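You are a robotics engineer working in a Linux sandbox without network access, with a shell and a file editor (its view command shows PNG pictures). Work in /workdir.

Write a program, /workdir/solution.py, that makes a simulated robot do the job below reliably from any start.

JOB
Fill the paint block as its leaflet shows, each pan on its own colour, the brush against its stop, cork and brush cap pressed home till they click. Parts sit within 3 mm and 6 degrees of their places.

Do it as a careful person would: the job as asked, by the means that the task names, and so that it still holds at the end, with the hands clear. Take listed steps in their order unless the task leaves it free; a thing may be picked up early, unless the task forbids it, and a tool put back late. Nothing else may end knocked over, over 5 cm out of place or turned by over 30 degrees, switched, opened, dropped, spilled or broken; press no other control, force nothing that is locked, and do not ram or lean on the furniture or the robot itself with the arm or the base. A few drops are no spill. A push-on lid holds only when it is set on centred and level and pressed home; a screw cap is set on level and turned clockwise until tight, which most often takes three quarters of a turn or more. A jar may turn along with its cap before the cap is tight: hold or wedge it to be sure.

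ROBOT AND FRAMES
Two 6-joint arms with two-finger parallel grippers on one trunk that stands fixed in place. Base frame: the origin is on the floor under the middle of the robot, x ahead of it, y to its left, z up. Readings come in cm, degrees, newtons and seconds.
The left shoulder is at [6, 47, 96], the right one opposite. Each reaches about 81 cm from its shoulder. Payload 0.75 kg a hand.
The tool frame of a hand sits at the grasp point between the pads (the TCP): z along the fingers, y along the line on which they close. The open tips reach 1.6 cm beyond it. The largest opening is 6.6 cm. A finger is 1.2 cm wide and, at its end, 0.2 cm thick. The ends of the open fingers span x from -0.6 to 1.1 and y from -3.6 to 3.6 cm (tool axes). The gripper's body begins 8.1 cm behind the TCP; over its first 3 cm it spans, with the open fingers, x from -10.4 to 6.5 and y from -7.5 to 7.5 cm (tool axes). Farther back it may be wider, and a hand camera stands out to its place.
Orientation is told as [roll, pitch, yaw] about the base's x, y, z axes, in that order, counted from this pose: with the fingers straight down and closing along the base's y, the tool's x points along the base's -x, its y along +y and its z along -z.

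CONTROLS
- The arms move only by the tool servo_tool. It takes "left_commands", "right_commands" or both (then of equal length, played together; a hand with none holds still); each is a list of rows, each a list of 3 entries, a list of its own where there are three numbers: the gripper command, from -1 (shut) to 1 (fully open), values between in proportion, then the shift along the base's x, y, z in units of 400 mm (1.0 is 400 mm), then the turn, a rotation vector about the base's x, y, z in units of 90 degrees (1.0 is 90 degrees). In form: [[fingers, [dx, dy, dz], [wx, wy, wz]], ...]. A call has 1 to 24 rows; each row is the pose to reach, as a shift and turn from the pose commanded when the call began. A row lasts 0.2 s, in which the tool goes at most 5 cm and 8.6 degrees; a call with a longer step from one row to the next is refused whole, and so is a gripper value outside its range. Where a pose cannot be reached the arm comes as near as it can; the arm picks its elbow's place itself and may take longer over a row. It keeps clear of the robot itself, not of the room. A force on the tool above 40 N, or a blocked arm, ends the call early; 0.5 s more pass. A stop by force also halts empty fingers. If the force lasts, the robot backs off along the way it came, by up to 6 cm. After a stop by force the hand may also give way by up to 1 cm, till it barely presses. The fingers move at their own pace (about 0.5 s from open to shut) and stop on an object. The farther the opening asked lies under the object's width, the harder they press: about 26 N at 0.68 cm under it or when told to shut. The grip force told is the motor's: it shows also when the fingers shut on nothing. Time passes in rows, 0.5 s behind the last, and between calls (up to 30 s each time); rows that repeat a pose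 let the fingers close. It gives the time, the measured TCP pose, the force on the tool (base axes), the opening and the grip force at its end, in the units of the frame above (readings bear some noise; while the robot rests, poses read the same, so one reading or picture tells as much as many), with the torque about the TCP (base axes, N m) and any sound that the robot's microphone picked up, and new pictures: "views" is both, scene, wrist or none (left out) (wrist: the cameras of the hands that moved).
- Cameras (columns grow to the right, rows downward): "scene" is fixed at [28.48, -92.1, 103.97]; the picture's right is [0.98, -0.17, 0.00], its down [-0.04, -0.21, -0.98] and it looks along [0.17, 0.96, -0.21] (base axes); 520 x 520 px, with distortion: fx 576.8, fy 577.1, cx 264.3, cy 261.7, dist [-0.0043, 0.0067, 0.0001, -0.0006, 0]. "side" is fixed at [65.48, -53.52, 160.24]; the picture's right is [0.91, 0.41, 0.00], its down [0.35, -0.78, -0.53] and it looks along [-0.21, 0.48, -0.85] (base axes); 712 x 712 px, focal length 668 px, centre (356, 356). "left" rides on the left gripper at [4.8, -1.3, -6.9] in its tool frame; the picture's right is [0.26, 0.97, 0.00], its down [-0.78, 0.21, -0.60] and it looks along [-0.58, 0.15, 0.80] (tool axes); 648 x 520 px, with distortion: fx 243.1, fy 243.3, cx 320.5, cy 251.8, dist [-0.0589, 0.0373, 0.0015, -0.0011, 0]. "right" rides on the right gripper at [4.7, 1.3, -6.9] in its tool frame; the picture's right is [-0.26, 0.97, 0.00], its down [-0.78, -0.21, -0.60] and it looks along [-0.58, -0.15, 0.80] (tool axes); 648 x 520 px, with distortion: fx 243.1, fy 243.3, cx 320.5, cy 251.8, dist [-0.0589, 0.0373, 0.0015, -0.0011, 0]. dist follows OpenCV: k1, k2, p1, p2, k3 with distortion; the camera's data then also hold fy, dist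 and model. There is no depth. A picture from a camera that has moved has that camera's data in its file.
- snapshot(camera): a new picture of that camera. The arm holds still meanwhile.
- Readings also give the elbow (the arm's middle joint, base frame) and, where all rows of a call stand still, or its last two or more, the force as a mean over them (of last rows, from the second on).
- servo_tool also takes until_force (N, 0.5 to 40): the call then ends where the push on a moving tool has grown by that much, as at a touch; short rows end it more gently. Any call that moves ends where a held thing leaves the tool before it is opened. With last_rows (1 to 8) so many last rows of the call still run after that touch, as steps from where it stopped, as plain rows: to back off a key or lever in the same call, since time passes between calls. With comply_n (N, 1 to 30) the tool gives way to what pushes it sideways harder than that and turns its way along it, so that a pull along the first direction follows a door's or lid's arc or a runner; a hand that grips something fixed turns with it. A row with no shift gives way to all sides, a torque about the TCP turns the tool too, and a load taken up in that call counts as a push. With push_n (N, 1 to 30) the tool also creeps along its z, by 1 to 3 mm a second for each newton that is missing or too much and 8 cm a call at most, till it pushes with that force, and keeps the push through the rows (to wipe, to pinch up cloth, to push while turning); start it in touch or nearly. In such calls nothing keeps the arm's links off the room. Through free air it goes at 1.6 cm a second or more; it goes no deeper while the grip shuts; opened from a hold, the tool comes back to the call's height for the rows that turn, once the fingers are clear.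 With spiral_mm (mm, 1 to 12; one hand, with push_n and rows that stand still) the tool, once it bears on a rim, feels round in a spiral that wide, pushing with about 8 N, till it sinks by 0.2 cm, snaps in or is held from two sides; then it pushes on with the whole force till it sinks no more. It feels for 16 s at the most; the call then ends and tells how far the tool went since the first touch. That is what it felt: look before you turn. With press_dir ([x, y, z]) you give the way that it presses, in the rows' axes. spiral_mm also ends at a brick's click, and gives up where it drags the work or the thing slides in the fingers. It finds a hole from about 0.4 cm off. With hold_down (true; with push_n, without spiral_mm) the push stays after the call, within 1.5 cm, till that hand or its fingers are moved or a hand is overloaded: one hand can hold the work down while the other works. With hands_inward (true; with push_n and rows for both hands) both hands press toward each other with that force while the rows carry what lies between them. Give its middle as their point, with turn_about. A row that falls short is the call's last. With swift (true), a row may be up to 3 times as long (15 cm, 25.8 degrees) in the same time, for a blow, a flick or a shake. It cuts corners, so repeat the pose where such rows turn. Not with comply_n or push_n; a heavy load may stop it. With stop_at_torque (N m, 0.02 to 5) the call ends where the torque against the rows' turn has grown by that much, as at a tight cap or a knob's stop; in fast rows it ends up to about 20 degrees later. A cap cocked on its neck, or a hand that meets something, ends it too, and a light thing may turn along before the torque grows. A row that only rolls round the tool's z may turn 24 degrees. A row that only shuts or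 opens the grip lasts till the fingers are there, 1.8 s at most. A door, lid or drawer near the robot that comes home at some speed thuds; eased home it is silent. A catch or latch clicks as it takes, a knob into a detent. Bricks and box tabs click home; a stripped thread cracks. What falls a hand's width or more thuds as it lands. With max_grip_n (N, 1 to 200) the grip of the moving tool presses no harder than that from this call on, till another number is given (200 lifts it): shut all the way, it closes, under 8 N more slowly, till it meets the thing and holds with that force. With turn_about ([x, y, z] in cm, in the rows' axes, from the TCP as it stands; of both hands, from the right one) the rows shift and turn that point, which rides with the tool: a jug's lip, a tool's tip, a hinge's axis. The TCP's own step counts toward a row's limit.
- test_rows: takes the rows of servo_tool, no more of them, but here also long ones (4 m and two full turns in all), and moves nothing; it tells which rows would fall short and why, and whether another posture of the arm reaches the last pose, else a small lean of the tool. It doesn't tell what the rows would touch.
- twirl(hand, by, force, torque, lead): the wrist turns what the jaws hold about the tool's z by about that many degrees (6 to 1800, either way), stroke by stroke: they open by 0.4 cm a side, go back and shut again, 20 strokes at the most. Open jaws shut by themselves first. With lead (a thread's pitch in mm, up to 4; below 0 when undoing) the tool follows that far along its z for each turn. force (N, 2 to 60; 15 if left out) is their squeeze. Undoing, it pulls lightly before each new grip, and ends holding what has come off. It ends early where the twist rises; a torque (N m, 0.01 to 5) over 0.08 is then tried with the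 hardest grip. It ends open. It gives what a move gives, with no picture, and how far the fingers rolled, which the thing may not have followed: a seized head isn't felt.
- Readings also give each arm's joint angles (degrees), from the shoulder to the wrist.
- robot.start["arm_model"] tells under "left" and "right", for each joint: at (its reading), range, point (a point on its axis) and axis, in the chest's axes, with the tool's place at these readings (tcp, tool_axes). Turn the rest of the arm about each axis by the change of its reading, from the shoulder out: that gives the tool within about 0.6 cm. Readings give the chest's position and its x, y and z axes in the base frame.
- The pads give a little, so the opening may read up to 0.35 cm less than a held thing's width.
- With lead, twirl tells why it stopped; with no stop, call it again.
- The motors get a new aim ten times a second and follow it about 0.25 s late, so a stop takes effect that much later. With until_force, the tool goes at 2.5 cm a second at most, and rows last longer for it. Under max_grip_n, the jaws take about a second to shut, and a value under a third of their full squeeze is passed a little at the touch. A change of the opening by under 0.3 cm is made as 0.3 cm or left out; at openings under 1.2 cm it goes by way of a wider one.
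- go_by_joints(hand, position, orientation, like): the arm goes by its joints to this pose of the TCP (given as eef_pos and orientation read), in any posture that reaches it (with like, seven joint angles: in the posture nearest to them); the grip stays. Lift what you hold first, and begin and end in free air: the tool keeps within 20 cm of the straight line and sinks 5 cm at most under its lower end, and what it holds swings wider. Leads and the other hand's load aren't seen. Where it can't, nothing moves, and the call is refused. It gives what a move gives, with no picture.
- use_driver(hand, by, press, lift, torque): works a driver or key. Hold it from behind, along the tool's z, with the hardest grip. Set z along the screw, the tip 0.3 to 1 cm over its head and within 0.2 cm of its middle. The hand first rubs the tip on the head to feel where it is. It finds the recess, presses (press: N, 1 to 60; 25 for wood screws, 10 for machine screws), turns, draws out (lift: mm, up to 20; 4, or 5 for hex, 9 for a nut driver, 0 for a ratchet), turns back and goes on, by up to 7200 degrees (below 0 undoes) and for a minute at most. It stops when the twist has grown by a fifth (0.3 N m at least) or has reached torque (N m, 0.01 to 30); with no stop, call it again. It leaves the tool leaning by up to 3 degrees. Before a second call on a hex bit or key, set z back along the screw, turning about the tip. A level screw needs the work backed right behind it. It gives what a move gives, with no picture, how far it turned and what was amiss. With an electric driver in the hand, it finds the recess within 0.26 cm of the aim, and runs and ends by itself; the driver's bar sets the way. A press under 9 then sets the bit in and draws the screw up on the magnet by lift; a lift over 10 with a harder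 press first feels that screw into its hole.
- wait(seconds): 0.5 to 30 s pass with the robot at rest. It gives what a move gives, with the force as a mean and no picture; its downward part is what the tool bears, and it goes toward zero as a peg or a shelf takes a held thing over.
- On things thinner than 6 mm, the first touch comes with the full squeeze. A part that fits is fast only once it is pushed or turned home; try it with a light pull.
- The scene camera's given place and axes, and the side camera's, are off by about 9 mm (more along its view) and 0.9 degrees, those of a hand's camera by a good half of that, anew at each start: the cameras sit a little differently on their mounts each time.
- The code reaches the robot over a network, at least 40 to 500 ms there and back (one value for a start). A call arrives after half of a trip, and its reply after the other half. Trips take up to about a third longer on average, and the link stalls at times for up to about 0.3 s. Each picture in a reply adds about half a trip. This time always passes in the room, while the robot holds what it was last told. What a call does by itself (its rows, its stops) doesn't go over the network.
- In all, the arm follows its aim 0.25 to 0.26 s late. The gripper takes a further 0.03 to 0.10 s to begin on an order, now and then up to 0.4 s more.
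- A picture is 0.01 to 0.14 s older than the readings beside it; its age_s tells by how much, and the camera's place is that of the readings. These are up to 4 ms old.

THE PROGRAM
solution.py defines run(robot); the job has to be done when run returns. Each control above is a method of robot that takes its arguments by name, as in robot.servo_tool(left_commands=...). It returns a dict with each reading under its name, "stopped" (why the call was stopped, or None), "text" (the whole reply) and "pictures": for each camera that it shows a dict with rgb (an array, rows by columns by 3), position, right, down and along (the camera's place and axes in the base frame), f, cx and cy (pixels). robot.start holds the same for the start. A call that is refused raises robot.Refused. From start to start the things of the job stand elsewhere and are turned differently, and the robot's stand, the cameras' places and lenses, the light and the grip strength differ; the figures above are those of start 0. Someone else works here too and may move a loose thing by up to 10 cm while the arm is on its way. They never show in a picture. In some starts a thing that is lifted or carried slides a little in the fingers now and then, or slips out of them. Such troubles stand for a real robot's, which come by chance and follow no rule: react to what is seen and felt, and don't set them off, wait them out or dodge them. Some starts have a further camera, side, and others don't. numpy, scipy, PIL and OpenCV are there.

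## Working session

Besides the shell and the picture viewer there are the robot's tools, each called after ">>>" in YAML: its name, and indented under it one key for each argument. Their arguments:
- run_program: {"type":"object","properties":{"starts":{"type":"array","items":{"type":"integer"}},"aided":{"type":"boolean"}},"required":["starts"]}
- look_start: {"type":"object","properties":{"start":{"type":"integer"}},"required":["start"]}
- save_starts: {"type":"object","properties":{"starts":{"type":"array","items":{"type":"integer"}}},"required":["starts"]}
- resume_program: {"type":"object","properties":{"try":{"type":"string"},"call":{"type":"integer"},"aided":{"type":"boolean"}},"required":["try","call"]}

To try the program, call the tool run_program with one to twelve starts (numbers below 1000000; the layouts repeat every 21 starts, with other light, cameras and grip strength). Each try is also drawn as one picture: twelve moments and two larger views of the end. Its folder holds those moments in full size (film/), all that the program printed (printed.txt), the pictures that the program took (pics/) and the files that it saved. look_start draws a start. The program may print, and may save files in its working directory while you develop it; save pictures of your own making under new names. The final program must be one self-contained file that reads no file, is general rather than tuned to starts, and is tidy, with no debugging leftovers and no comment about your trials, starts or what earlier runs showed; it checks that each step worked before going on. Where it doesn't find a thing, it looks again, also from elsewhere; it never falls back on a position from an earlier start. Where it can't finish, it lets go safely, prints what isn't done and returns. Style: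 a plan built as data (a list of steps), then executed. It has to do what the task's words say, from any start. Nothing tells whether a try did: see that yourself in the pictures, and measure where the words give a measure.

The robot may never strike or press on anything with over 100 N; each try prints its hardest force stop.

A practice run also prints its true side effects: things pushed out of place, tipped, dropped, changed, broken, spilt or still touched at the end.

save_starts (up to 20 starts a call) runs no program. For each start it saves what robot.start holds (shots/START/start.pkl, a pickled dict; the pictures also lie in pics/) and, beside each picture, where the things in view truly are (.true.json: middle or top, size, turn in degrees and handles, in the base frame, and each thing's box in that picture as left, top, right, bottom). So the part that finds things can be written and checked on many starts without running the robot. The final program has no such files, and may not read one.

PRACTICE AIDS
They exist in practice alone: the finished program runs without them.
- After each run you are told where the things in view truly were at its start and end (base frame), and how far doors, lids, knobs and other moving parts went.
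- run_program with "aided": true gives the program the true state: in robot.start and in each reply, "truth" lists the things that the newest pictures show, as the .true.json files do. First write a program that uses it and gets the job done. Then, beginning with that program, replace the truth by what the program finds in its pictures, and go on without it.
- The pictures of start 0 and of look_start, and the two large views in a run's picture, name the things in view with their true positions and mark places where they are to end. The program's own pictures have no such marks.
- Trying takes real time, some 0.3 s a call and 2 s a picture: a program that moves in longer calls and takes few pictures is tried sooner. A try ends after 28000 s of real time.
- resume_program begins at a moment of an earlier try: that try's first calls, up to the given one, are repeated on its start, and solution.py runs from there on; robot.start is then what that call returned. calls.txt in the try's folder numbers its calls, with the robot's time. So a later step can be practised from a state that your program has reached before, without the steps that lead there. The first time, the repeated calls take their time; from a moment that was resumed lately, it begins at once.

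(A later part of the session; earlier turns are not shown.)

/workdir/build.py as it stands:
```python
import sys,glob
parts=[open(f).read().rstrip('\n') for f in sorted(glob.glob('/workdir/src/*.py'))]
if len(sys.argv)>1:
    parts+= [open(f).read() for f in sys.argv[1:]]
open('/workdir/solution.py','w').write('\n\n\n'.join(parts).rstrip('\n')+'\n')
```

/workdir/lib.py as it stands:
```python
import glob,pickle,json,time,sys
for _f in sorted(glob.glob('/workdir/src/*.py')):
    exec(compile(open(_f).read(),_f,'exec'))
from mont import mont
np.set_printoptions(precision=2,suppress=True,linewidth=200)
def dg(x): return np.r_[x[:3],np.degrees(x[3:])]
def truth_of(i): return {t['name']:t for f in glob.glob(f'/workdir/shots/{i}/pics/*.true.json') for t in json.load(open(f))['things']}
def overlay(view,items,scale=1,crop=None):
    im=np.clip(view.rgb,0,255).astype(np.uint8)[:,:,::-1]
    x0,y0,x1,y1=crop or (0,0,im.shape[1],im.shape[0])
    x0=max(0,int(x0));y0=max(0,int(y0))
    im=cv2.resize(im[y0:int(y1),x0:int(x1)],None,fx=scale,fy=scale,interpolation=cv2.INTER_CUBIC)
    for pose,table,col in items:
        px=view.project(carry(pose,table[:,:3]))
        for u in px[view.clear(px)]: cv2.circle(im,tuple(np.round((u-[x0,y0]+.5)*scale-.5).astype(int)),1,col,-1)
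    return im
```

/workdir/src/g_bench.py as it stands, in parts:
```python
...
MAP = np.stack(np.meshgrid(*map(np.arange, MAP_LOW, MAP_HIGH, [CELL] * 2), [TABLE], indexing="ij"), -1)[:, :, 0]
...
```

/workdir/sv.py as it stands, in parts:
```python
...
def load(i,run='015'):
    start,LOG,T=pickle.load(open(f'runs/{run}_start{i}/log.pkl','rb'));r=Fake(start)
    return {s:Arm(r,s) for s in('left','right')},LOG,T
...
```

>>> run_program:
  starts: [194,182,193,185,190,192,176,184]

```text
start 194: the program ran to its end; ended at 307 s after 82 calls; force stops 0; side effects: none; picture: runs/046_start194/film.png
truly, at the start (base frame, cm): paint block middle [59.5, -2.5, 75.3], turned -89.0 degrees; yellow paint pan middle [59.3, 22.0, 74.8], turned -91.0 degrees; orange paint pan middle [72.4, 27.2, 74.8], turned -58.0 degrees; red paint pan middle [41.8, -1.6, 74.8], turned -8.0 degrees; pink paint pan middle [61.0, 13.3, 74.8], turned -91.0 degrees; purple paint pan middle [40.5, 23.2, 74.8], turned 104.0 degrees; blue paint pan middle [53.2, 19.7, 74.8], turned -150.0 degrees; green paint pan middle [53.6, 11.5, 74.8], turned -94.0 degrees; brown paint pan middle [43.1, 8.4, 74.8], turned -127.0 degrees; black paint pan middle [49.1, 29.0, 74.8], turned 35.0 degrees; teal water pot middle [41.5, -9.5, 76.1], turned -144.0 degrees; white mixing dish middle [54.6, -39.8, 74.9], turned -52.0 degrees; pocket brush middle [56.4, -27.8, 75.2], turned -2.0 degrees; cork stopper middle [71.5, -29.3, 75.1], turned -162.0 degrees; brass brush cap middle [44.5, -32.2, 74.6], turned -47.0 degrees; brush rest middle [56.6, -26.4, 74.6], turned -92.0 degrees
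truly, at the end (base frame, cm): paint block middle [59.5, -2.5, 75.3], turned -89.0 degrees; yellow paint pan middle [59.3, 22.0, 74.8], turned -91.0 degrees; orange paint pan middle [67.1, 26.7, 74.8], turned -73.0 degrees; red paint pan middle [41.8, -1.6, 74.8], turned -8.0 degrees; pink paint pan middle [61.0, 13.3, 74.8], turned -91.0 degrees; purple paint pan middle [40.5, 23.2, 74.8], turned 104.0 degrees; blue paint pan middle [53.2, 19.7, 74.8], turned -150.0 degrees; green paint pan middle [53.6, 11.5, 74.8], turned -94.0 degrees; brown paint pan middle [43.1, 8.4, 74.8], turned -127.0 degrees; black paint pan middle [49.1, 29.0, 74.8], turned 35.0 degrees; teal water pot middle [41.5, -9.5, 76.1], turned -144.0 degrees; white mixing dish middle [54.6, -39.8, 74.9], turned -52.0 degrees; pocket brush middle [56.4, -27.8, 75.2], turned -2.0 degrees; cork stopper middle [63.2, -32.1, 75.1], turned 178.0 degrees; brass brush cap middle [44.5, -32.2, 74.6], turned -47.0 degrees; flax quill middle [32.2, 49.3, 75.2], turned 180.0 degrees
tight orange at [72.8 21.4] gap 1.4 dist 71.4: back at [61.5 27.2] after 1
tight cork at [ 73.  -27.2] gap 1.5 dist 69.8: back at [ 62.6 -32.4] after 1
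tight orange 1: harness pick
tight cork at [ 72.9 -26.9] gap 1.2 dist 69.9: back at [ 62.8 -32.4] after 1
the paint block is filled

start 182: the program ran to its end; ended at 342 s after 108 calls; force stops 0; side effects: none; picture: runs/046_start182/film.png
truly, at the start (base frame, cm): paint block middle [55.7, -4.3, 75.3], turned 177.0 degrees; yellow paint pan middle [54.4, 23.8, 74.8], turned 176.0 degrees; orange paint pan middle [66.9, 29.9, 74.8], turned 163.0 degrees; red paint pan middle [42.8, 9.3, 74.8], turned -153.0 degrees; pink paint pan middle [65.9, 13.4, 74.8], turned -66.0 degrees; purple paint pan middle [43.2, 25.2, 74.8], turned -35.0 degrees; blue paint pan middle [57.1, 18.4, 74.8], turned 159.0 degrees; green paint pan middle [48.9, 10.4, 74.8], turned 164.0 degrees; brown paint pan middle [44.7, 17.8, 74.8], turned -77.0 degrees; black paint pan middle [63.0, 21.0, 74.8], turned 44.0 degrees; teal water pot middle [56.2, -36.4, 76.1], turned 64.0 degrees; white mixing dish middle [37.9, -10.8, 74.9], turned 44.0 degrees; pocket brush middle [56.7, -23.0, 75.2], turned -35.0 degrees; cork stopper middle [40.3, -2.7, 75.1], turned -35.0 degrees; brass brush cap middle [40.9, -21.0, 74.6], turned -171.0 degrees
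truly, at the end (base frame, cm): paint block middle [55.7, -4.3, 75.3], turned 177.0 degrees; yellow paint pan middle [54.4, 23.8, 74.8], turned 176.0 degrees; orange paint pan middle [62.2, 26.7, 74.8], turned 145.0 degrees; red paint pan middle [42.8, 9.3, 74.8], turned -153.0 degrees; pink paint pan middle [65.9, 13.4, 74.8], turned -66.0 degrees; purple paint pan middle [43.2, 25.2, 74.8], turned -35.0 degrees; blue paint pan middle [57.1, 18.4, 74.8], turned 159.0 degrees; green paint pan middle [48.9, 10.4, 74.8], turned 164.0 degrees; brown paint pan middle [44.7, 17.8, 74.8], turned -77.0 degrees; black paint pan middle [63.0, 21.0, 74.8], turned 44.0 degrees; teal water pot middle [56.2, -36.4, 76.1], turned 64.0 degrees; white mixing dish middle [37.9, -10.8, 74.9], turned 44.0 degrees; pocket brush middle [56.7, -23.0, 75.2], turned -35.0 degrees; cork stopper middle [61.9, -30.1, 75.1], turned -80.0 degrees; brass brush cap middle [40.9, -21.0, 74.6], turned -171.0 degrees; iris leaf quill middle [28.2, 49.3, 75.2], turned 0.0 degrees
tight orange at [72.3 22.6] gap 0.9 dist 70.7: back at [61.6 26.5] after 1
tight cork at [ 74.  -25.7] gap 1.5 dist 71.3: back at [ 61.7 -29.6] after 1
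tight orange at [73.3 22.2] gap 0.6 dist 71.7: back at [61.7 27.1] after 1
tight cork at [ 72.3 -25.7] gap 1.5 dist 69.6: back at [ 61.8 -29.7] after 1
the paint block is filled

start 193: the program ran to its end; ended at 247 s after 69 calls; force stops 0; side effects: none; picture: runs/046_start193/film.png
truly, at the start (base frame, cm): paint block middle [58.5, 3.7, 75.3], turned -87.0 degrees; yellow paint pan middle [63.5, 23.6, 74.8], turned 157.0 degrees; orange paint pan middle [62.1, 31.2, 74.8], turned -144.0 degrees; red paint pan middle [43.9, 15.6, 74.8], turned -120.0 degrees; pink paint pan middle [63.4, 18.0, 74.8], turned -171.0 degrees; purple paint pan middle [46.9, 21.5, 74.8], turned -95.0 degrees; blue paint pan middle [57.8, 24.5, 74.8], turned -110.0 degrees; green paint pan middle [52.1, 20.0, 74.8], turned -77.0 degrees; brown paint pan middle [44.7, 34.6, 74.8], turned -112.0 degrees; black paint pan middle [44.9, 26.9, 74.8], turned -88.0 degrees; teal water pot middle [59.5, -13.2, 76.1], turned -162.0 degrees; white mixing dish middle [43.0, 0.8, 74.9], turned 124.0 degrees; pocket brush middle [49.3, -14.7, 75.2], turned 25.0 degrees; cork stopper middle [63.8, -23.6, 75.1], turned -171.0 degrees; brass brush cap middle [40.6, -27.3, 74.6], turned 156.0 degrees; brush rest middle [48.7, -13.3, 74.6], turned -65.0 degrees
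truly, at the end (base frame, cm): paint block middle [58.5, 3.7, 75.3], turned -87.0 degrees; yellow paint pan middle [65.7, 29.0, 74.8], turned 157.0 degrees; orange paint pan middle [62.6, 33.2, 74.8], turned -113.0 degrees; red paint pan middle [43.9, 15.6, 74.8], turned -120.0 degrees; pink paint pan middle [63.4, 18.0, 74.8], turned -171.0 degrees; purple paint pan middle [46.9, 21.5, 74.8], turned -95.0 degrees; blue paint pan middle [57.8, 24.5, 74.8], turned -110.0 degrees; green paint pan middle [52.1, 20.0, 74.8], turned -77.0 degrees; brown paint pan middle [44.7, 34.6, 74.8], turned -112.0 degrees; black paint pan middle [44.9, 26.9, 74.8], turned -88.0 degrees; teal water pot middle [59.5, -13.2, 76.1], turned -162.0 degrees; white mixing dish middle [43.0, 0.8, 74.9], turned 124.0 degrees; pocket brush middle [49.3, -14.7, 75.2], turned 25.0 degrees; cork stopper middle [58.6, -20.6, 75.1], turned -166.0 degrees; brass brush cap middle [40.6, -27.3, 74.6], turned 156.0 degrees; pine needle quill middle [35.8, 54.3, 75.2], turned 0.0 degrees
tight orange 0: harness pick
tight cork 0: harness pick
tight orange at [73.  26.2] gap 1.1 dist 70.1: back at [62.8 32.9] after 1
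tight cork at [ 67.1 -12.3] gap 1.2 dist 70.2: back at [ 58.5 -20.9] after 1
the paint block is filled

start 185: the program ran to its end; ended at 302 s after 97 calls; force stops 0; side effects: none; picture: runs/046_start185/film.png
truly, at the start (base frame, cm): paint block middle [56.7, 0.4, 75.3], turned -86.0 degrees; yellow paint pan middle [51.0, 24.3, 74.8], turned -61.0 degrees; orange paint pan middle [68.2, 32.4, 74.8], turned -68.0 degrees; red paint pan middle [48.7, 18.0, 74.8], turned -23.0 degrees; pink paint pan middle [61.9, 20.7, 74.8], turned -176.0 degrees; purple paint pan middle [45.5, 34.1, 74.8], turned -12.0 degrees; blue paint pan middle [60.0, 26.1, 74.8], turned 22.0 degrees; green paint pan middle [54.3, 18.8, 74.8], turned 164.0 degrees; brown paint pan middle [39.9, 23.0, 74.8], turned -106.0 degrees; black paint pan middle [43.0, 29.0, 74.8], turned -123.0 degrees; teal water pot middle [59.4, -14.8, 76.1], turned 69.0 degrees; white mixing dish middle [42.7, 10.0, 74.9], turned -68.0 degrees; pocket brush middle [40.8, -16.3, 75.2], turned -8.0 degrees; cork stopper middle [71.2, -24.2, 75.1], turned 111.0 degrees; brass brush cap middle [58.6, -26.9, 74.6], turned 103.0 degrees; brush rest middle [41.1, -14.8, 74.6], turned -98.0 degrees
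truly, at the end (base frame, cm): paint block middle [56.7, 0.4, 75.3], turned -86.0 degrees; yellow paint pan middle [51.0, 24.3, 74.8], turned -61.0 degrees; orange paint pan middle [61.6, 31.5, 74.8], turned -71.0 degrees; red paint pan middle [48.7, 18.0, 74.8], turned -23.0 degrees; pink paint pan middle [61.9, 20.7, 74.8], turned -176.0 degrees; purple paint pan middle [45.5, 34.1, 74.8], turned -12.0 degrees; blue paint pan middle [60.0, 26.1, 74.8], turned 22.0 degrees; green paint pan middle [54.3, 18.8, 74.8], turned 164.0 degrees; brown paint pan middle [39.9, 23.0, 74.8], turned -106.0 degrees; black paint pan middle [43.0, 29.0, 74.8], turned -123.0 degrees; teal water pot middle [59.4, -14.8, 76.1], turned 69.0 degrees; white mixing dish middle [42.7, 10.0, 74.9], turned -68.0 degrees; pocket brush middle [40.8, -16.3, 75.2], turned -8.0 degrees; cork stopper middle [62.9, -32.2, 75.1], turned 86.0 degrees; brass brush cap middle [58.6, -26.9, 74.6], turned 103.0 degrees; iris leaf quill middle [28.2, 54.3, 75.2], turned 0.0 degrees
tight orange at [67. 14.] gap 1.8 dist 69.3: back at [55.8 27.8] after 1
tight cork at [ 72.  -21.1] gap 1.5 dist 70.9: back at [ 63.3 -32.9] after 1
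tight orange at [67.7 15.4] gap 1.1 dist 69.3: back at [62.3 31.1] after 1
tight cork at [ 70.5 -20.9] gap 1.5 dist 69.5: back at [ 63.2 -32.6] after 1
the paint block is filled

start 190: the program ran to its end; ended at 317 s after 103 calls; force stops 0; side effects: none; picture: runs/046_start190/film.png
truly, at the start (base frame, cm): paint block middle [56.9, 0.4, 75.3], turned -91.0 degrees; yellow paint pan middle [55.4, 24.9, 74.8], turned 116.0 degrees; orange paint pan middle [58.1, 34.0, 74.8], turned -97.0 degrees; red paint pan middle [49.6, 23.9, 74.8], turned 52.0 degrees; pink paint pan middle [60.8, 17.4, 74.8], turned -88.0 degrees; purple paint pan middle [41.8, 34.5, 74.8], turned 74.0 degrees; blue paint pan middle [67.2, 28.4, 74.8], turned -102.0 degrees; green paint pan middle [39.3, 9.0, 74.8], turned -91.0 degrees; brown paint pan middle [43.4, 15.4, 74.8], turned 12.0 degrees; black paint pan middle [46.9, 32.5, 74.8], turned -91.0 degrees; teal water pot middle [63.7, -16.7, 76.1], turned 148.0 degrees; white mixing dish middle [68.2, -27.1, 74.9], turned -29.0 degrees; pocket brush middle [42.3, -16.7, 75.2], turned -14.0 degrees; cork stopper middle [43.3, -28.5, 75.1], turned 99.0 degrees; brass brush cap middle [51.5, -15.1, 74.6], turned 65.0 degrees; raw ink stick middle [44.7, -49.5, 74.6], turned -95.0 degrees
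truly, at the end (base frame, cm): paint block middle [56.9, 0.4, 75.3], turned -91.0 degrees; yellow paint pan middle [55.4, 24.9, 74.8], turned 116.0 degrees; orange paint pan middle [55.6, 15.7, 74.8], turned -145.0 degrees; red paint pan middle [49.6, 23.9, 74.8], turned 52.0 degrees; pink paint pan middle [60.8, 17.4, 74.8], turned -88.0 degrees; purple paint pan middle [41.8, 34.5, 74.8], turned 74.0 degrees; blue paint pan middle [67.2, 28.4, 74.8], turned -102.0 degrees; green paint pan middle [39.3, 9.0, 74.8], turned -91.0 degrees; brown paint pan middle [43.4, 15.4, 74.8], turned 12.0 degrees; black paint pan middle [46.9, 32.5, 74.8], turned -91.0 degrees; teal water pot middle [63.7, -16.7, 76.1], turned 148.0 degrees; white mixing dish middle [68.2, -27.1, 74.9], turned -29.0 degrees; pocket brush middle [42.3, -16.7, 75.2], turned -14.0 degrees; cork stopper middle [60.5, -26.7, 75.1], turned 65.0 degrees; brass brush cap middle [51.5, -15.1, 74.6], turned 65.0 degrees; iris leaf quill middle [28.2, 54.3, 75.2], turned 0.0 degrees
tight orange at [73.  26.8] gap 1.1 dist 70.0: back at [62.  29.2] after 1
tight cork at [ 73.2 -21.3] gap 1.0 dist 72.0: back at [ 60.6 -26.6] after 1
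tight orange at [67.5 14.5] gap 1.1 dist 69.6: back at [55.7 15.9] after 1
tight cork at [ 73.  -21.4] gap 1.2 dist 71.7: back at [ 60.6 -26.5] after 1
the paint block is filled

start 192: the program ran to its end; ended at 310 s after 95 calls; force stops 0; side effects: none; picture: runs/046_start192/film.png
truly, at the start (base frame, cm): paint block middle [58.6, 0.6, 75.3], turned -89.0 degrees; yellow paint pan middle [59.8, 15.7, 74.8], turned -81.0 degrees; orange paint pan middle [70.7, 32.8, 74.8], turned 2.0 degrees; red paint pan middle [46.3, 17.6, 74.8], turned -179.0 degrees; pink paint pan middle [64.5, 24.1, 74.8], turned -60.0 degrees; purple paint pan middle [51.2, 26.4, 74.8], turned -25.0 degrees; blue paint pan middle [45.9, 27.1, 74.8], turned -108.0 degrees; green paint pan middle [44.9, 11.4, 74.8], turned -71.0 degrees; brown paint pan middle [41.1, 22.2, 74.8], turned 85.0 degrees; black paint pan middle [51.2, 35.9, 74.8], turned 8.0 degrees; teal water pot middle [43.3, 4.9, 76.1], turned 142.0 degrees; white mixing dish middle [47.4, -30.8, 74.9], turned 108.0 degrees; pocket brush middle [42.0, -18.1, 75.2], turned 12.0 degrees; cork stopper middle [61.5, -31.4, 75.1], turned 61.0 degrees; brass brush cap middle [57.1, -16.9, 74.6], turned -35.0 degrees; brush rest middle [41.7, -16.7, 74.6], turned -78.0 degrees
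truly, at the end (base frame, cm): paint block middle [58.6, 0.6, 75.3], turned -89.0 degrees; yellow paint pan middle [59.8, 15.7, 74.8], turned -81.0 degrees; orange paint pan middle [63.7, 34.3, 74.8], turned -8.0 degrees; red paint pan middle [46.3, 17.6, 74.8], turned -179.0 degrees; pink paint pan middle [64.5, 24.1, 74.8], turned -60.0 degrees; purple paint pan middle [51.2, 26.4, 74.8], turned -25.0 degrees; blue paint pan middle [45.9, 27.1, 74.8], turned -108.0 degrees; green paint pan middle [44.9, 11.4, 74.8], turned -71.0 degrees; brown paint pan middle [41.1, 22.2, 74.8], turned 85.0 degrees; black paint pan middle [51.2, 35.9, 74.8], turned 8.0 degrees; teal water pot middle [43.3, 4.9, 76.1], turned 142.0 degrees; white mixing dish middle [47.4, -30.8, 74.9], turned 108.0 degrees; pocket brush middle [42.0, -18.1, 75.2], turned 12.0 degrees; cork stopper middle [66.7, -22.5, 75.1], turned 63.0 degrees; brass brush cap middle [57.1, -16.9, 74.6], turned -35.0 degrees; iris leaf quill middle [28.2, 54.3, 75.2], turned 0.0 degrees
tight orange at [76.1 31.7] gap 1.9 dist 71.6: back at [63.5 34.1] after 1
tight cork at [ 70.8 -17.5] gap 1.5 dist 71.1: back at [ 60.  -23.7] after 1
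tight orange at [74.9 31. ] gap 1.1 dist 70.8: back at [63.6 34.2] after 1
tight cork at [ 67.4 -13.6] gap 0.6 dist 69.9: back at [ 66.1 -22.4] after 1
the paint block is filled

start 176: the program ran to its end; ended at 368 s after 120 calls; force stops 0; side effects: none; picture: runs/046_start176/film.png
truly, at the start (base frame, cm): paint block middle [58.5, -10.2, 75.3], turned -84.0 degrees; yellow paint pan middle [48.1, 16.0, 74.8], turned -96.0 degrees; orange paint pan middle [65.9, 22.9, 74.8], turned 114.0 degrees; red paint pan middle [41.2, 6.1, 74.8], turned -13.0 degrees; pink paint pan middle [64.6, 5.5, 74.8], turned -111.0 degrees; purple paint pan middle [42.5, 24.6, 74.8], turned -145.0 degrees; blue paint pan middle [62.7, 16.0, 74.8], turned -95.0 degrees; green paint pan middle [54.9, 7.1, 74.8], turned 83.0 degrees; brown paint pan middle [40.6, 16.4, 74.8], turned -75.0 degrees; black paint pan middle [57.6, 22.4, 74.8], turned -109.0 degrees; teal water pot middle [57.6, -32.7, 76.1], turned -96.0 degrees; white mixing dish middle [41.5, -1.3, 74.9], turned 10.0 degrees; pocket brush middle [45.1, -16.2, 75.2], turned 6.0 degrees; cork stopper middle [64.8, -39.9, 75.1], turned -114.0 degrees; brass brush cap middle [44.5, -30.6, 74.6], turned 0.0 degrees; brush rest middle [45.0, -14.7, 74.6], turned -84.0 degrees
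truly, at the end (base frame, cm): paint block middle [56.6, -16.4, 75.3], turned -83.0 degrees; yellow paint pan middle [48.1, 16.0, 74.8], turned -96.0 degrees; orange paint pan middle [56.1, 16.8, 74.8], turned 124.0 degrees; red paint pan middle [41.2, 6.1, 74.8], turned -13.0 degrees; pink paint pan middle [64.6, 5.5, 74.8], turned -111.0 degrees; purple paint pan middle [42.5, 24.6, 74.8], turned -145.0 degrees; blue paint pan middle [62.7, 16.0, 74.8], turned -95.0 degrees; green paint pan middle [54.9, 7.1, 74.8], turned 83.0 degrees; brown paint pan middle [40.6, 16.4, 74.8], turned -75.0 degrees; black paint pan middle [57.6, 22.4, 74.8], turned -109.0 degrees; teal water pot middle [57.6, -32.7, 76.1], turned -96.0 degrees; white mixing dish middle [41.5, -1.3, 74.9], turned 10.0 degrees; pocket brush middle [45.1, -16.2, 75.2], turned 6.0 degrees; cork stopper middle [64.1, -34.8, 75.1], turned -111.0 degrees; brass brush cap middle [44.5, -30.6, 74.6], turned 0.0 degrees; iris leaf quill middle [28.2, 44.3, 75.2], turned 0.0 degrees
look over the table: the block has moved
tight orange at [69.  15.5] gap 0.9 dist 70.4: back at [56.1 16.3] after 1
tight cork at [ 76.9 -32.2] gap 1.8 dist 72.5: back at [ 64. -36.] after 1
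tight orange at [69.8 16.3] gap 1.0 dist 70.8: back at [56.  16.3] after 1
tight cork at [ 74.5 -31.9] gap 1.2 dist 70.2: back at [ 64.  -35.4] after 1
the paint block is filled

start 184: the program ran to its end; ended at 292 s after 88 calls; force stops 0; side effects: none; picture: runs/046_start184/film.png
truly, at the start (base frame, cm): paint block middle [58.9, -15.2, 75.3], turned -91.0 degrees; yellow paint pan middle [48.5, 8.9, 74.8], turned -170.0 degrees; orange paint pan middle [65.0, 15.7, 74.8], turned -21.0 degrees; red paint pan middle [45.7, -3.3, 74.8], turned -52.0 degrees; pink paint pan middle [53.1, 0.8, 74.8], turned -151.0 degrees; purple paint pan middle [42.2, 18.0, 74.8], turned -74.0 degrees; blue paint pan middle [55.0, 9.5, 74.8], turned -161.0 degrees; green paint pan middle [44.4, -9.6, 74.8], turned 39.0 degrees; brown paint pan middle [40.7, 9.3, 74.8], turned 175.0 degrees; black paint pan middle [57.0, 15.6, 74.8], turned 114.0 degrees; teal water pot middle [37.4, -31.5, 76.1], turned 30.0 degrees; white mixing dish middle [37.0, -2.7, 74.9], turned -33.0 degrees; pocket brush middle [44.6, -23.3, 75.2], turned 18.0 degrees; cork stopper middle [51.8, -43.5, 75.1], turned 32.0 degrees; brass brush cap middle [59.9, -37.1, 74.6], turned -167.0 degrees; rake brush paddle middle [37.0, 62.0, 76.4], turned -90.0 degrees
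truly, at the end (base frame, cm): paint block middle [58.9, -15.2, 75.3], turned -91.0 degrees; yellow paint pan middle [48.5, 8.9, 74.8], turned -170.0 degrees; orange paint pan middle [68.0, 14.4, 74.8], turned 74.0 degrees; red paint pan middle [45.7, -3.3, 74.8], turned -52.0 degrees; pink paint pan middle [53.1, 0.8, 74.8], turned -151.0 degrees; purple paint pan middle [42.2, 18.0, 74.8], turned -74.0 degrees; blue paint pan middle [55.0, 9.5, 74.8], turned -161.0 degrees; green paint pan middle [44.4, -9.6, 74.8], turned 39.0 degrees; brown paint pan middle [40.7, 9.3, 74.8], turned 175.0 degrees; black paint pan middle [57.0, 15.6, 74.8], turned 114.0 degrees; teal water pot middle [37.4, -31.5, 76.1], turned 30.0 degrees; white mixing dish middle [37.0, -2.7, 74.9], turned -33.0 degrees; pocket brush middle [44.6, -23.3, 75.2], turned 18.0 degrees; cork stopper middle [64.5, -41.4, 75.1], turned 43.0 degrees; brass brush cap middle [59.9, -37.1, 74.6], turned -167.0 degrees; iris leaf quill middle [28.2, 39.3, 75.2], turned 0.0 degrees
tight orange at [67.7 12.1] gap 1.6 dist 71.0: back at [58.6 20.7] after 1
tight cork at [ 76.6 -35.2] gap 1.8 dist 71.5: back at [ 64.4 -41.3] after 1
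tight orange 1: the left arm stopped: stopped in row 9 (left hand): the held thing left the tool; the commanded pose is now the measured one
tight cork 1: harness pick
the paint block is filled
```

```bash
cd /workdir && grep -n "" runs/046_start184/dev.txt | sed -n '/== tight orange 1/,$p' | cut -c1-230 | head -24; python - <<'EOF'
import pickle,numpy as np
from sv import *
M=pickle.load(open('runs/046_start184/moves.pkl','rb'));place,loose,bd,err,start=pickle.load(open('runs/046_start184/state.pkl','rb'))
print('leaflet front',MAP[...,0][(bd['leaflet']>0)&(MAP[...,1]<11)].min(),'left edge',MAP[...,1][(bd['leaflet']>0)&(MAP[...,1]<30)].max())
EOF
grep -h "harness pick" -B6 runs/046_start{194,193}/dev.txt | grep -E "sight|LOST|TROUBLE" | cut -c1-150; grep -h "clasp" runs/046_*/dev.txt | awk '{print}' | sed 's/joints.*F/F/' | sort -t']' -k3 | grep -E "spare (-|0\.)" | cut -c1-110 | head -40
```

```text
81:[64] == tight orange 1 t 35
82:[64] pick orange left at [58.56 20.66 74.03] lean 42 swerve -60
83:[66]    block left 0.80/0.84 305 [-0.11 -0.01 -0.02 -0.21 -0.02 -0.65]
84:[66]    sight orange 0.97 0.92 [58.55 20.68 74.05] [-0.01  0.02  0.02  0.47 -0.05 -0.  ]
85:[68]    clasp orange tip in part [0.04 0.02 0.97] spare 5.03 joints [  14.48   55.72   68.31   48.47   54.56 -103.  ] F [-5.0, 0.8, 1.9]
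86:[69]    picked True 2.65 [ 0.07  0.   -0.    0.11 -0.12 -0.22]
87:[71]    block left 0.00/0.00 0 [ 1.03  0.97  0.   -0.   -0.    0.  ]
88:[71]    feel orange 0.81 [-0.02  0.    0.09  0.3   1.29  0.  ]
89:[74]    block left 0.00/0.00 0 [ 1.   -0.03  0.   -0.   -0.   -0.  ]
90:[74]    sight orange 0.93 0.85 [69.77 13.7  74.09] [-0.01 -0.03 -0.03  0.68  0.79  0.  ]
91:[74]    put down
92:[75] TIGHT orange [69.77 13.7  74.09]
93:[75] set aside orange [69.77 13.7  74.09]
94:[75] pick orange left at [69.77 13.7  74.09] lean 42 swerve 0
95:[77]    block left 0.00/0.00 0 [ 0.46  0.99 -0.   -0.    0.    0.  ]
96:[77]    sight orange 0.98 0.88 [69.77 13.69 74.07] [ 0.01 -0.02 -0.02 -0.12 -0.15  0.  ]
97:[79]    clasp orange tip in part [ 0.01 -0.06  1.22] spare 0.64 joints [28.98 65.99 46.49 -3.61 24.68  2.26] F [1.4, -0.8, 1.3]
98:[80]    picked True 2.65 [ 0.17  0.    0.17 -0.02  0.48  0.24]
99:[81]    note ['stopped in row 9 (left hand): the held thing left the tool; the commanded pose is now the measured one'] stopped in row 9 (left hand): the held thing left the tool; the commanded pose is now the measured one
100:[81] TROUBLE the left arm stopped: stopped in row 9 (left hand): the held thing left the tool; the commanded pose is now the measured one ['act', 'once', 'tight', '_set_aside', 'set_aside', 'g', 'put_down', 'travel', '_follow'
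101:[81] == make safe t 36
102:[83]    block left 0.98/0.99 393 [ 0.11 -0.11  0.02  0.01  0.05  0.54]
103:[83]    FOUND BLOCK [ 58.98 -15.05  -1.59]
104:[83] == look over the table t 36
leaflet front 70.0 left edge 11.0
[59]    LOST orange
[59] TROUBLE harness pick ['act', 'once', 'tight']
[20]    LOST yellow
[20]    sight orange 0.91 0.76 [62.31 30.88 73.91] [-0.09 -0.02 -0.1   0.37  0.9  -0.  ]
[20] TROUBLE harness pick ['act', 'once', 'tight']
[24]    sight cork 0.81 0.76 [ 63.8  -23.84  73.88] [-0.09  0.04 -0.1   0.29 -1.22  0.  ]
[24] TROUBLE harness pick ['act', 'once', 'tight']
[79]    clasp orange tip in part [-0.27  0.01  1.04] spare -0.01 F [-5.6, 1.1, 2.0]
[56]    clasp cork tip in part [-0.05  0.08  1.29] spare 0.05 F [-0.3, 0.1, 1.7]
[93]    clasp orange tip in part [-0.02 -0.    0.9 ] spare 0.09 F [-7.4, 3.4, 1.5]
[91]    clasp cork tip in part [-0.05  0.13  1.21] spare 0.1 F [-3.1, 0.1, 1.1]
[34]    clasp orange tip in part [-0.03 -0.11  0.71] spare 0.1 F [1.6, -1.0, 1.1]
[34]    clasp orange tip in part [-0.02  0.1   1.07] spare 0.11 F [-5.4, 0.9, 2.1]
[33]    clasp orange tip in part [-0.02  0.    0.93] spare 0.13 F [-4.3, 1.2, 3.1]
[73]    clasp cork tip in part [-0.01 -0.07  1.3 ] spare 0.18 F [-5.9, -0.3, 2.8]
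[35]    clasp orange tip in part [ 0.09 -0.06  1.01] spare 0.2 F [-5.5, 3.0, 1.5]
[76]    clasp orange tip in part [-0.33  0.03  0.95] spare 0.2 F [-6.6, -0.4, 2.9]
[63]    clasp cork tip in part [-0.03 -0.14  1.36] spare 0.27 F [-5.9, -3.7, 1.8]
[41]    clasp orange tip in part [-0.   -0.09  0.9 ] spare 0.29 F [-6.4, 1.6, 2.4]
[51]    clasp cork tip in part [ 0.03 -0.02  1.33] spare 0.3 F [-7.6, -1.7, 1.8]
[75]    clasp cork tip in part [0.06 0.01 1.3 ] spare 0.31 F [-7.2, 0.2, 2.3]
[54]    clasp cork tip in part [ 0.04 -0.02  1.23] spare 0.34 F [-5.5, -1.8, 1.7]
[58]    clasp cork tip in part [-0.01 -0.    1.46] spare 0.38 F [-3.9, -0.3, 2.4]
[56]    clasp cork tip in part [0.05 0.05 1.34] spare 0.41 F [-4.2, -0.6, 1.9]
[113]    clasp cork tip in part [-0.06  0.02  1.3 ] spare 0.44 F [-3.8, -0.2, 1.9]
[51]    clasp cork tip in part [0.01 0.01 1.34] spare 0.44 F [-6.1, 0.0, 1.4]
[52]    clasp orange tip in part [ 0.15 -0.03  1.14] spare 0.46 F [-3.5, 2.0, 1.4]
[34]    clasp orange tip in part [0.   0.11 1.11] spare 0.47 F [-2.6, 0.2, 2.7]
[72]    clasp orange tip in part [-0.02 -0.01  1.01] spare 0.47 F [0.2, -0.7, 1.8]
[32]    clasp orange tip in part [0.09 0.15 1.14] spare 0.5 F [0.9, -0.9, 0.7]
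[101]    clasp cork tip in part [-0.03  0.07  1.29] spare 0.54 F [-5.9, -1.8, 1.3]
[79]    clasp orange tip in part [ 0.01 -0.06  1.22] spare 0.64 F [1.4, -0.8, 1.3]
[77]    clasp orange tip in part [ 0.06 -0.07  0.97] spare 0.7 F [0.5, -0.5, 1.5]
[96]    clasp cork tip in part [0.14 0.16 1.57] spare 0.85 F [-3.9, -1.5, 2.6]
```

```bash
cd /workdir && rm -f my/look_*.pkl && cp -r src src_v9 && python build.py && awk 'length>120' solution.py | wc -l && cp solution.py solution_047.py && diff solution_042.py solution.py
```

```text
0
1226c1226
< def leaflet_relief(paper):
---
> def leaflet_relief(paper, bare):
1229c1229
<     A whole one hides a stretch of the table that is wider than itself, so it is cut to the width of its foot.
---
>     A whole one hides more of the table than it covers, so it is cut to its width, where least cloth was seen `bare`.
1236a1237
>         width = round(LEAFLET_WIDTH / CELL) + 3
1238c1239,1241
<             depth[:, :foot[0]] = depth[:, foot[-1] + 1:] = 0
---
>             cloth = (bare * (depth > 0.5) * (depth < 5)).sum(0)
>             first = min(range(foot[0], max(foot[-1] + 1 - width, foot[0]) + 1), key=lambda k: cloth[k:k + width].sum())
>             depth[:, :first] = depth[:, first + width:] = 0
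1256,1257c1259,1261
<         self.leaflet = leaflet_relief((white > 0.4 * seen) & (grown(kit, 0.5) == 0))
<         cloth = (bare > 0.3 * seen) | (grown(kit, 1.5) > 0) | (grown(kit, 3.0) > CLUTTER)
---
>         self.leaflet = leaflet_relief((white > 0.4 * seen) & (grown(kit, 0.5) == 0), bare)
>         enough = np.where(grown(self.leaflet, 4.0) > 0, 0.5, 0.3 * seen)     # few pictures see past a leaflet
>         cloth = (bare > enough) | (grown(kit, 1.5) > 0) | (grown(kit, 3.0) > CLUTTER)
1673,1674c1677,1678
<     # At the end of the arm's reach, the fingertips may stay short of the part's middle.
<     return [(lean + 50 * short, tool_at((-short * SIZES[name][0], 0, GRIP_HEIGHTS[name]), 0, np.radians(lean)))
---
>     # As a last resort at the end of the arm's reach, the fingertips may stay short of the part's middle.
>     return [(lean + 200 * short, tool_at((-short * SIZES[name][0], 0, GRIP_HEIGHTS[name]), 0, np.radians(lean)))
```

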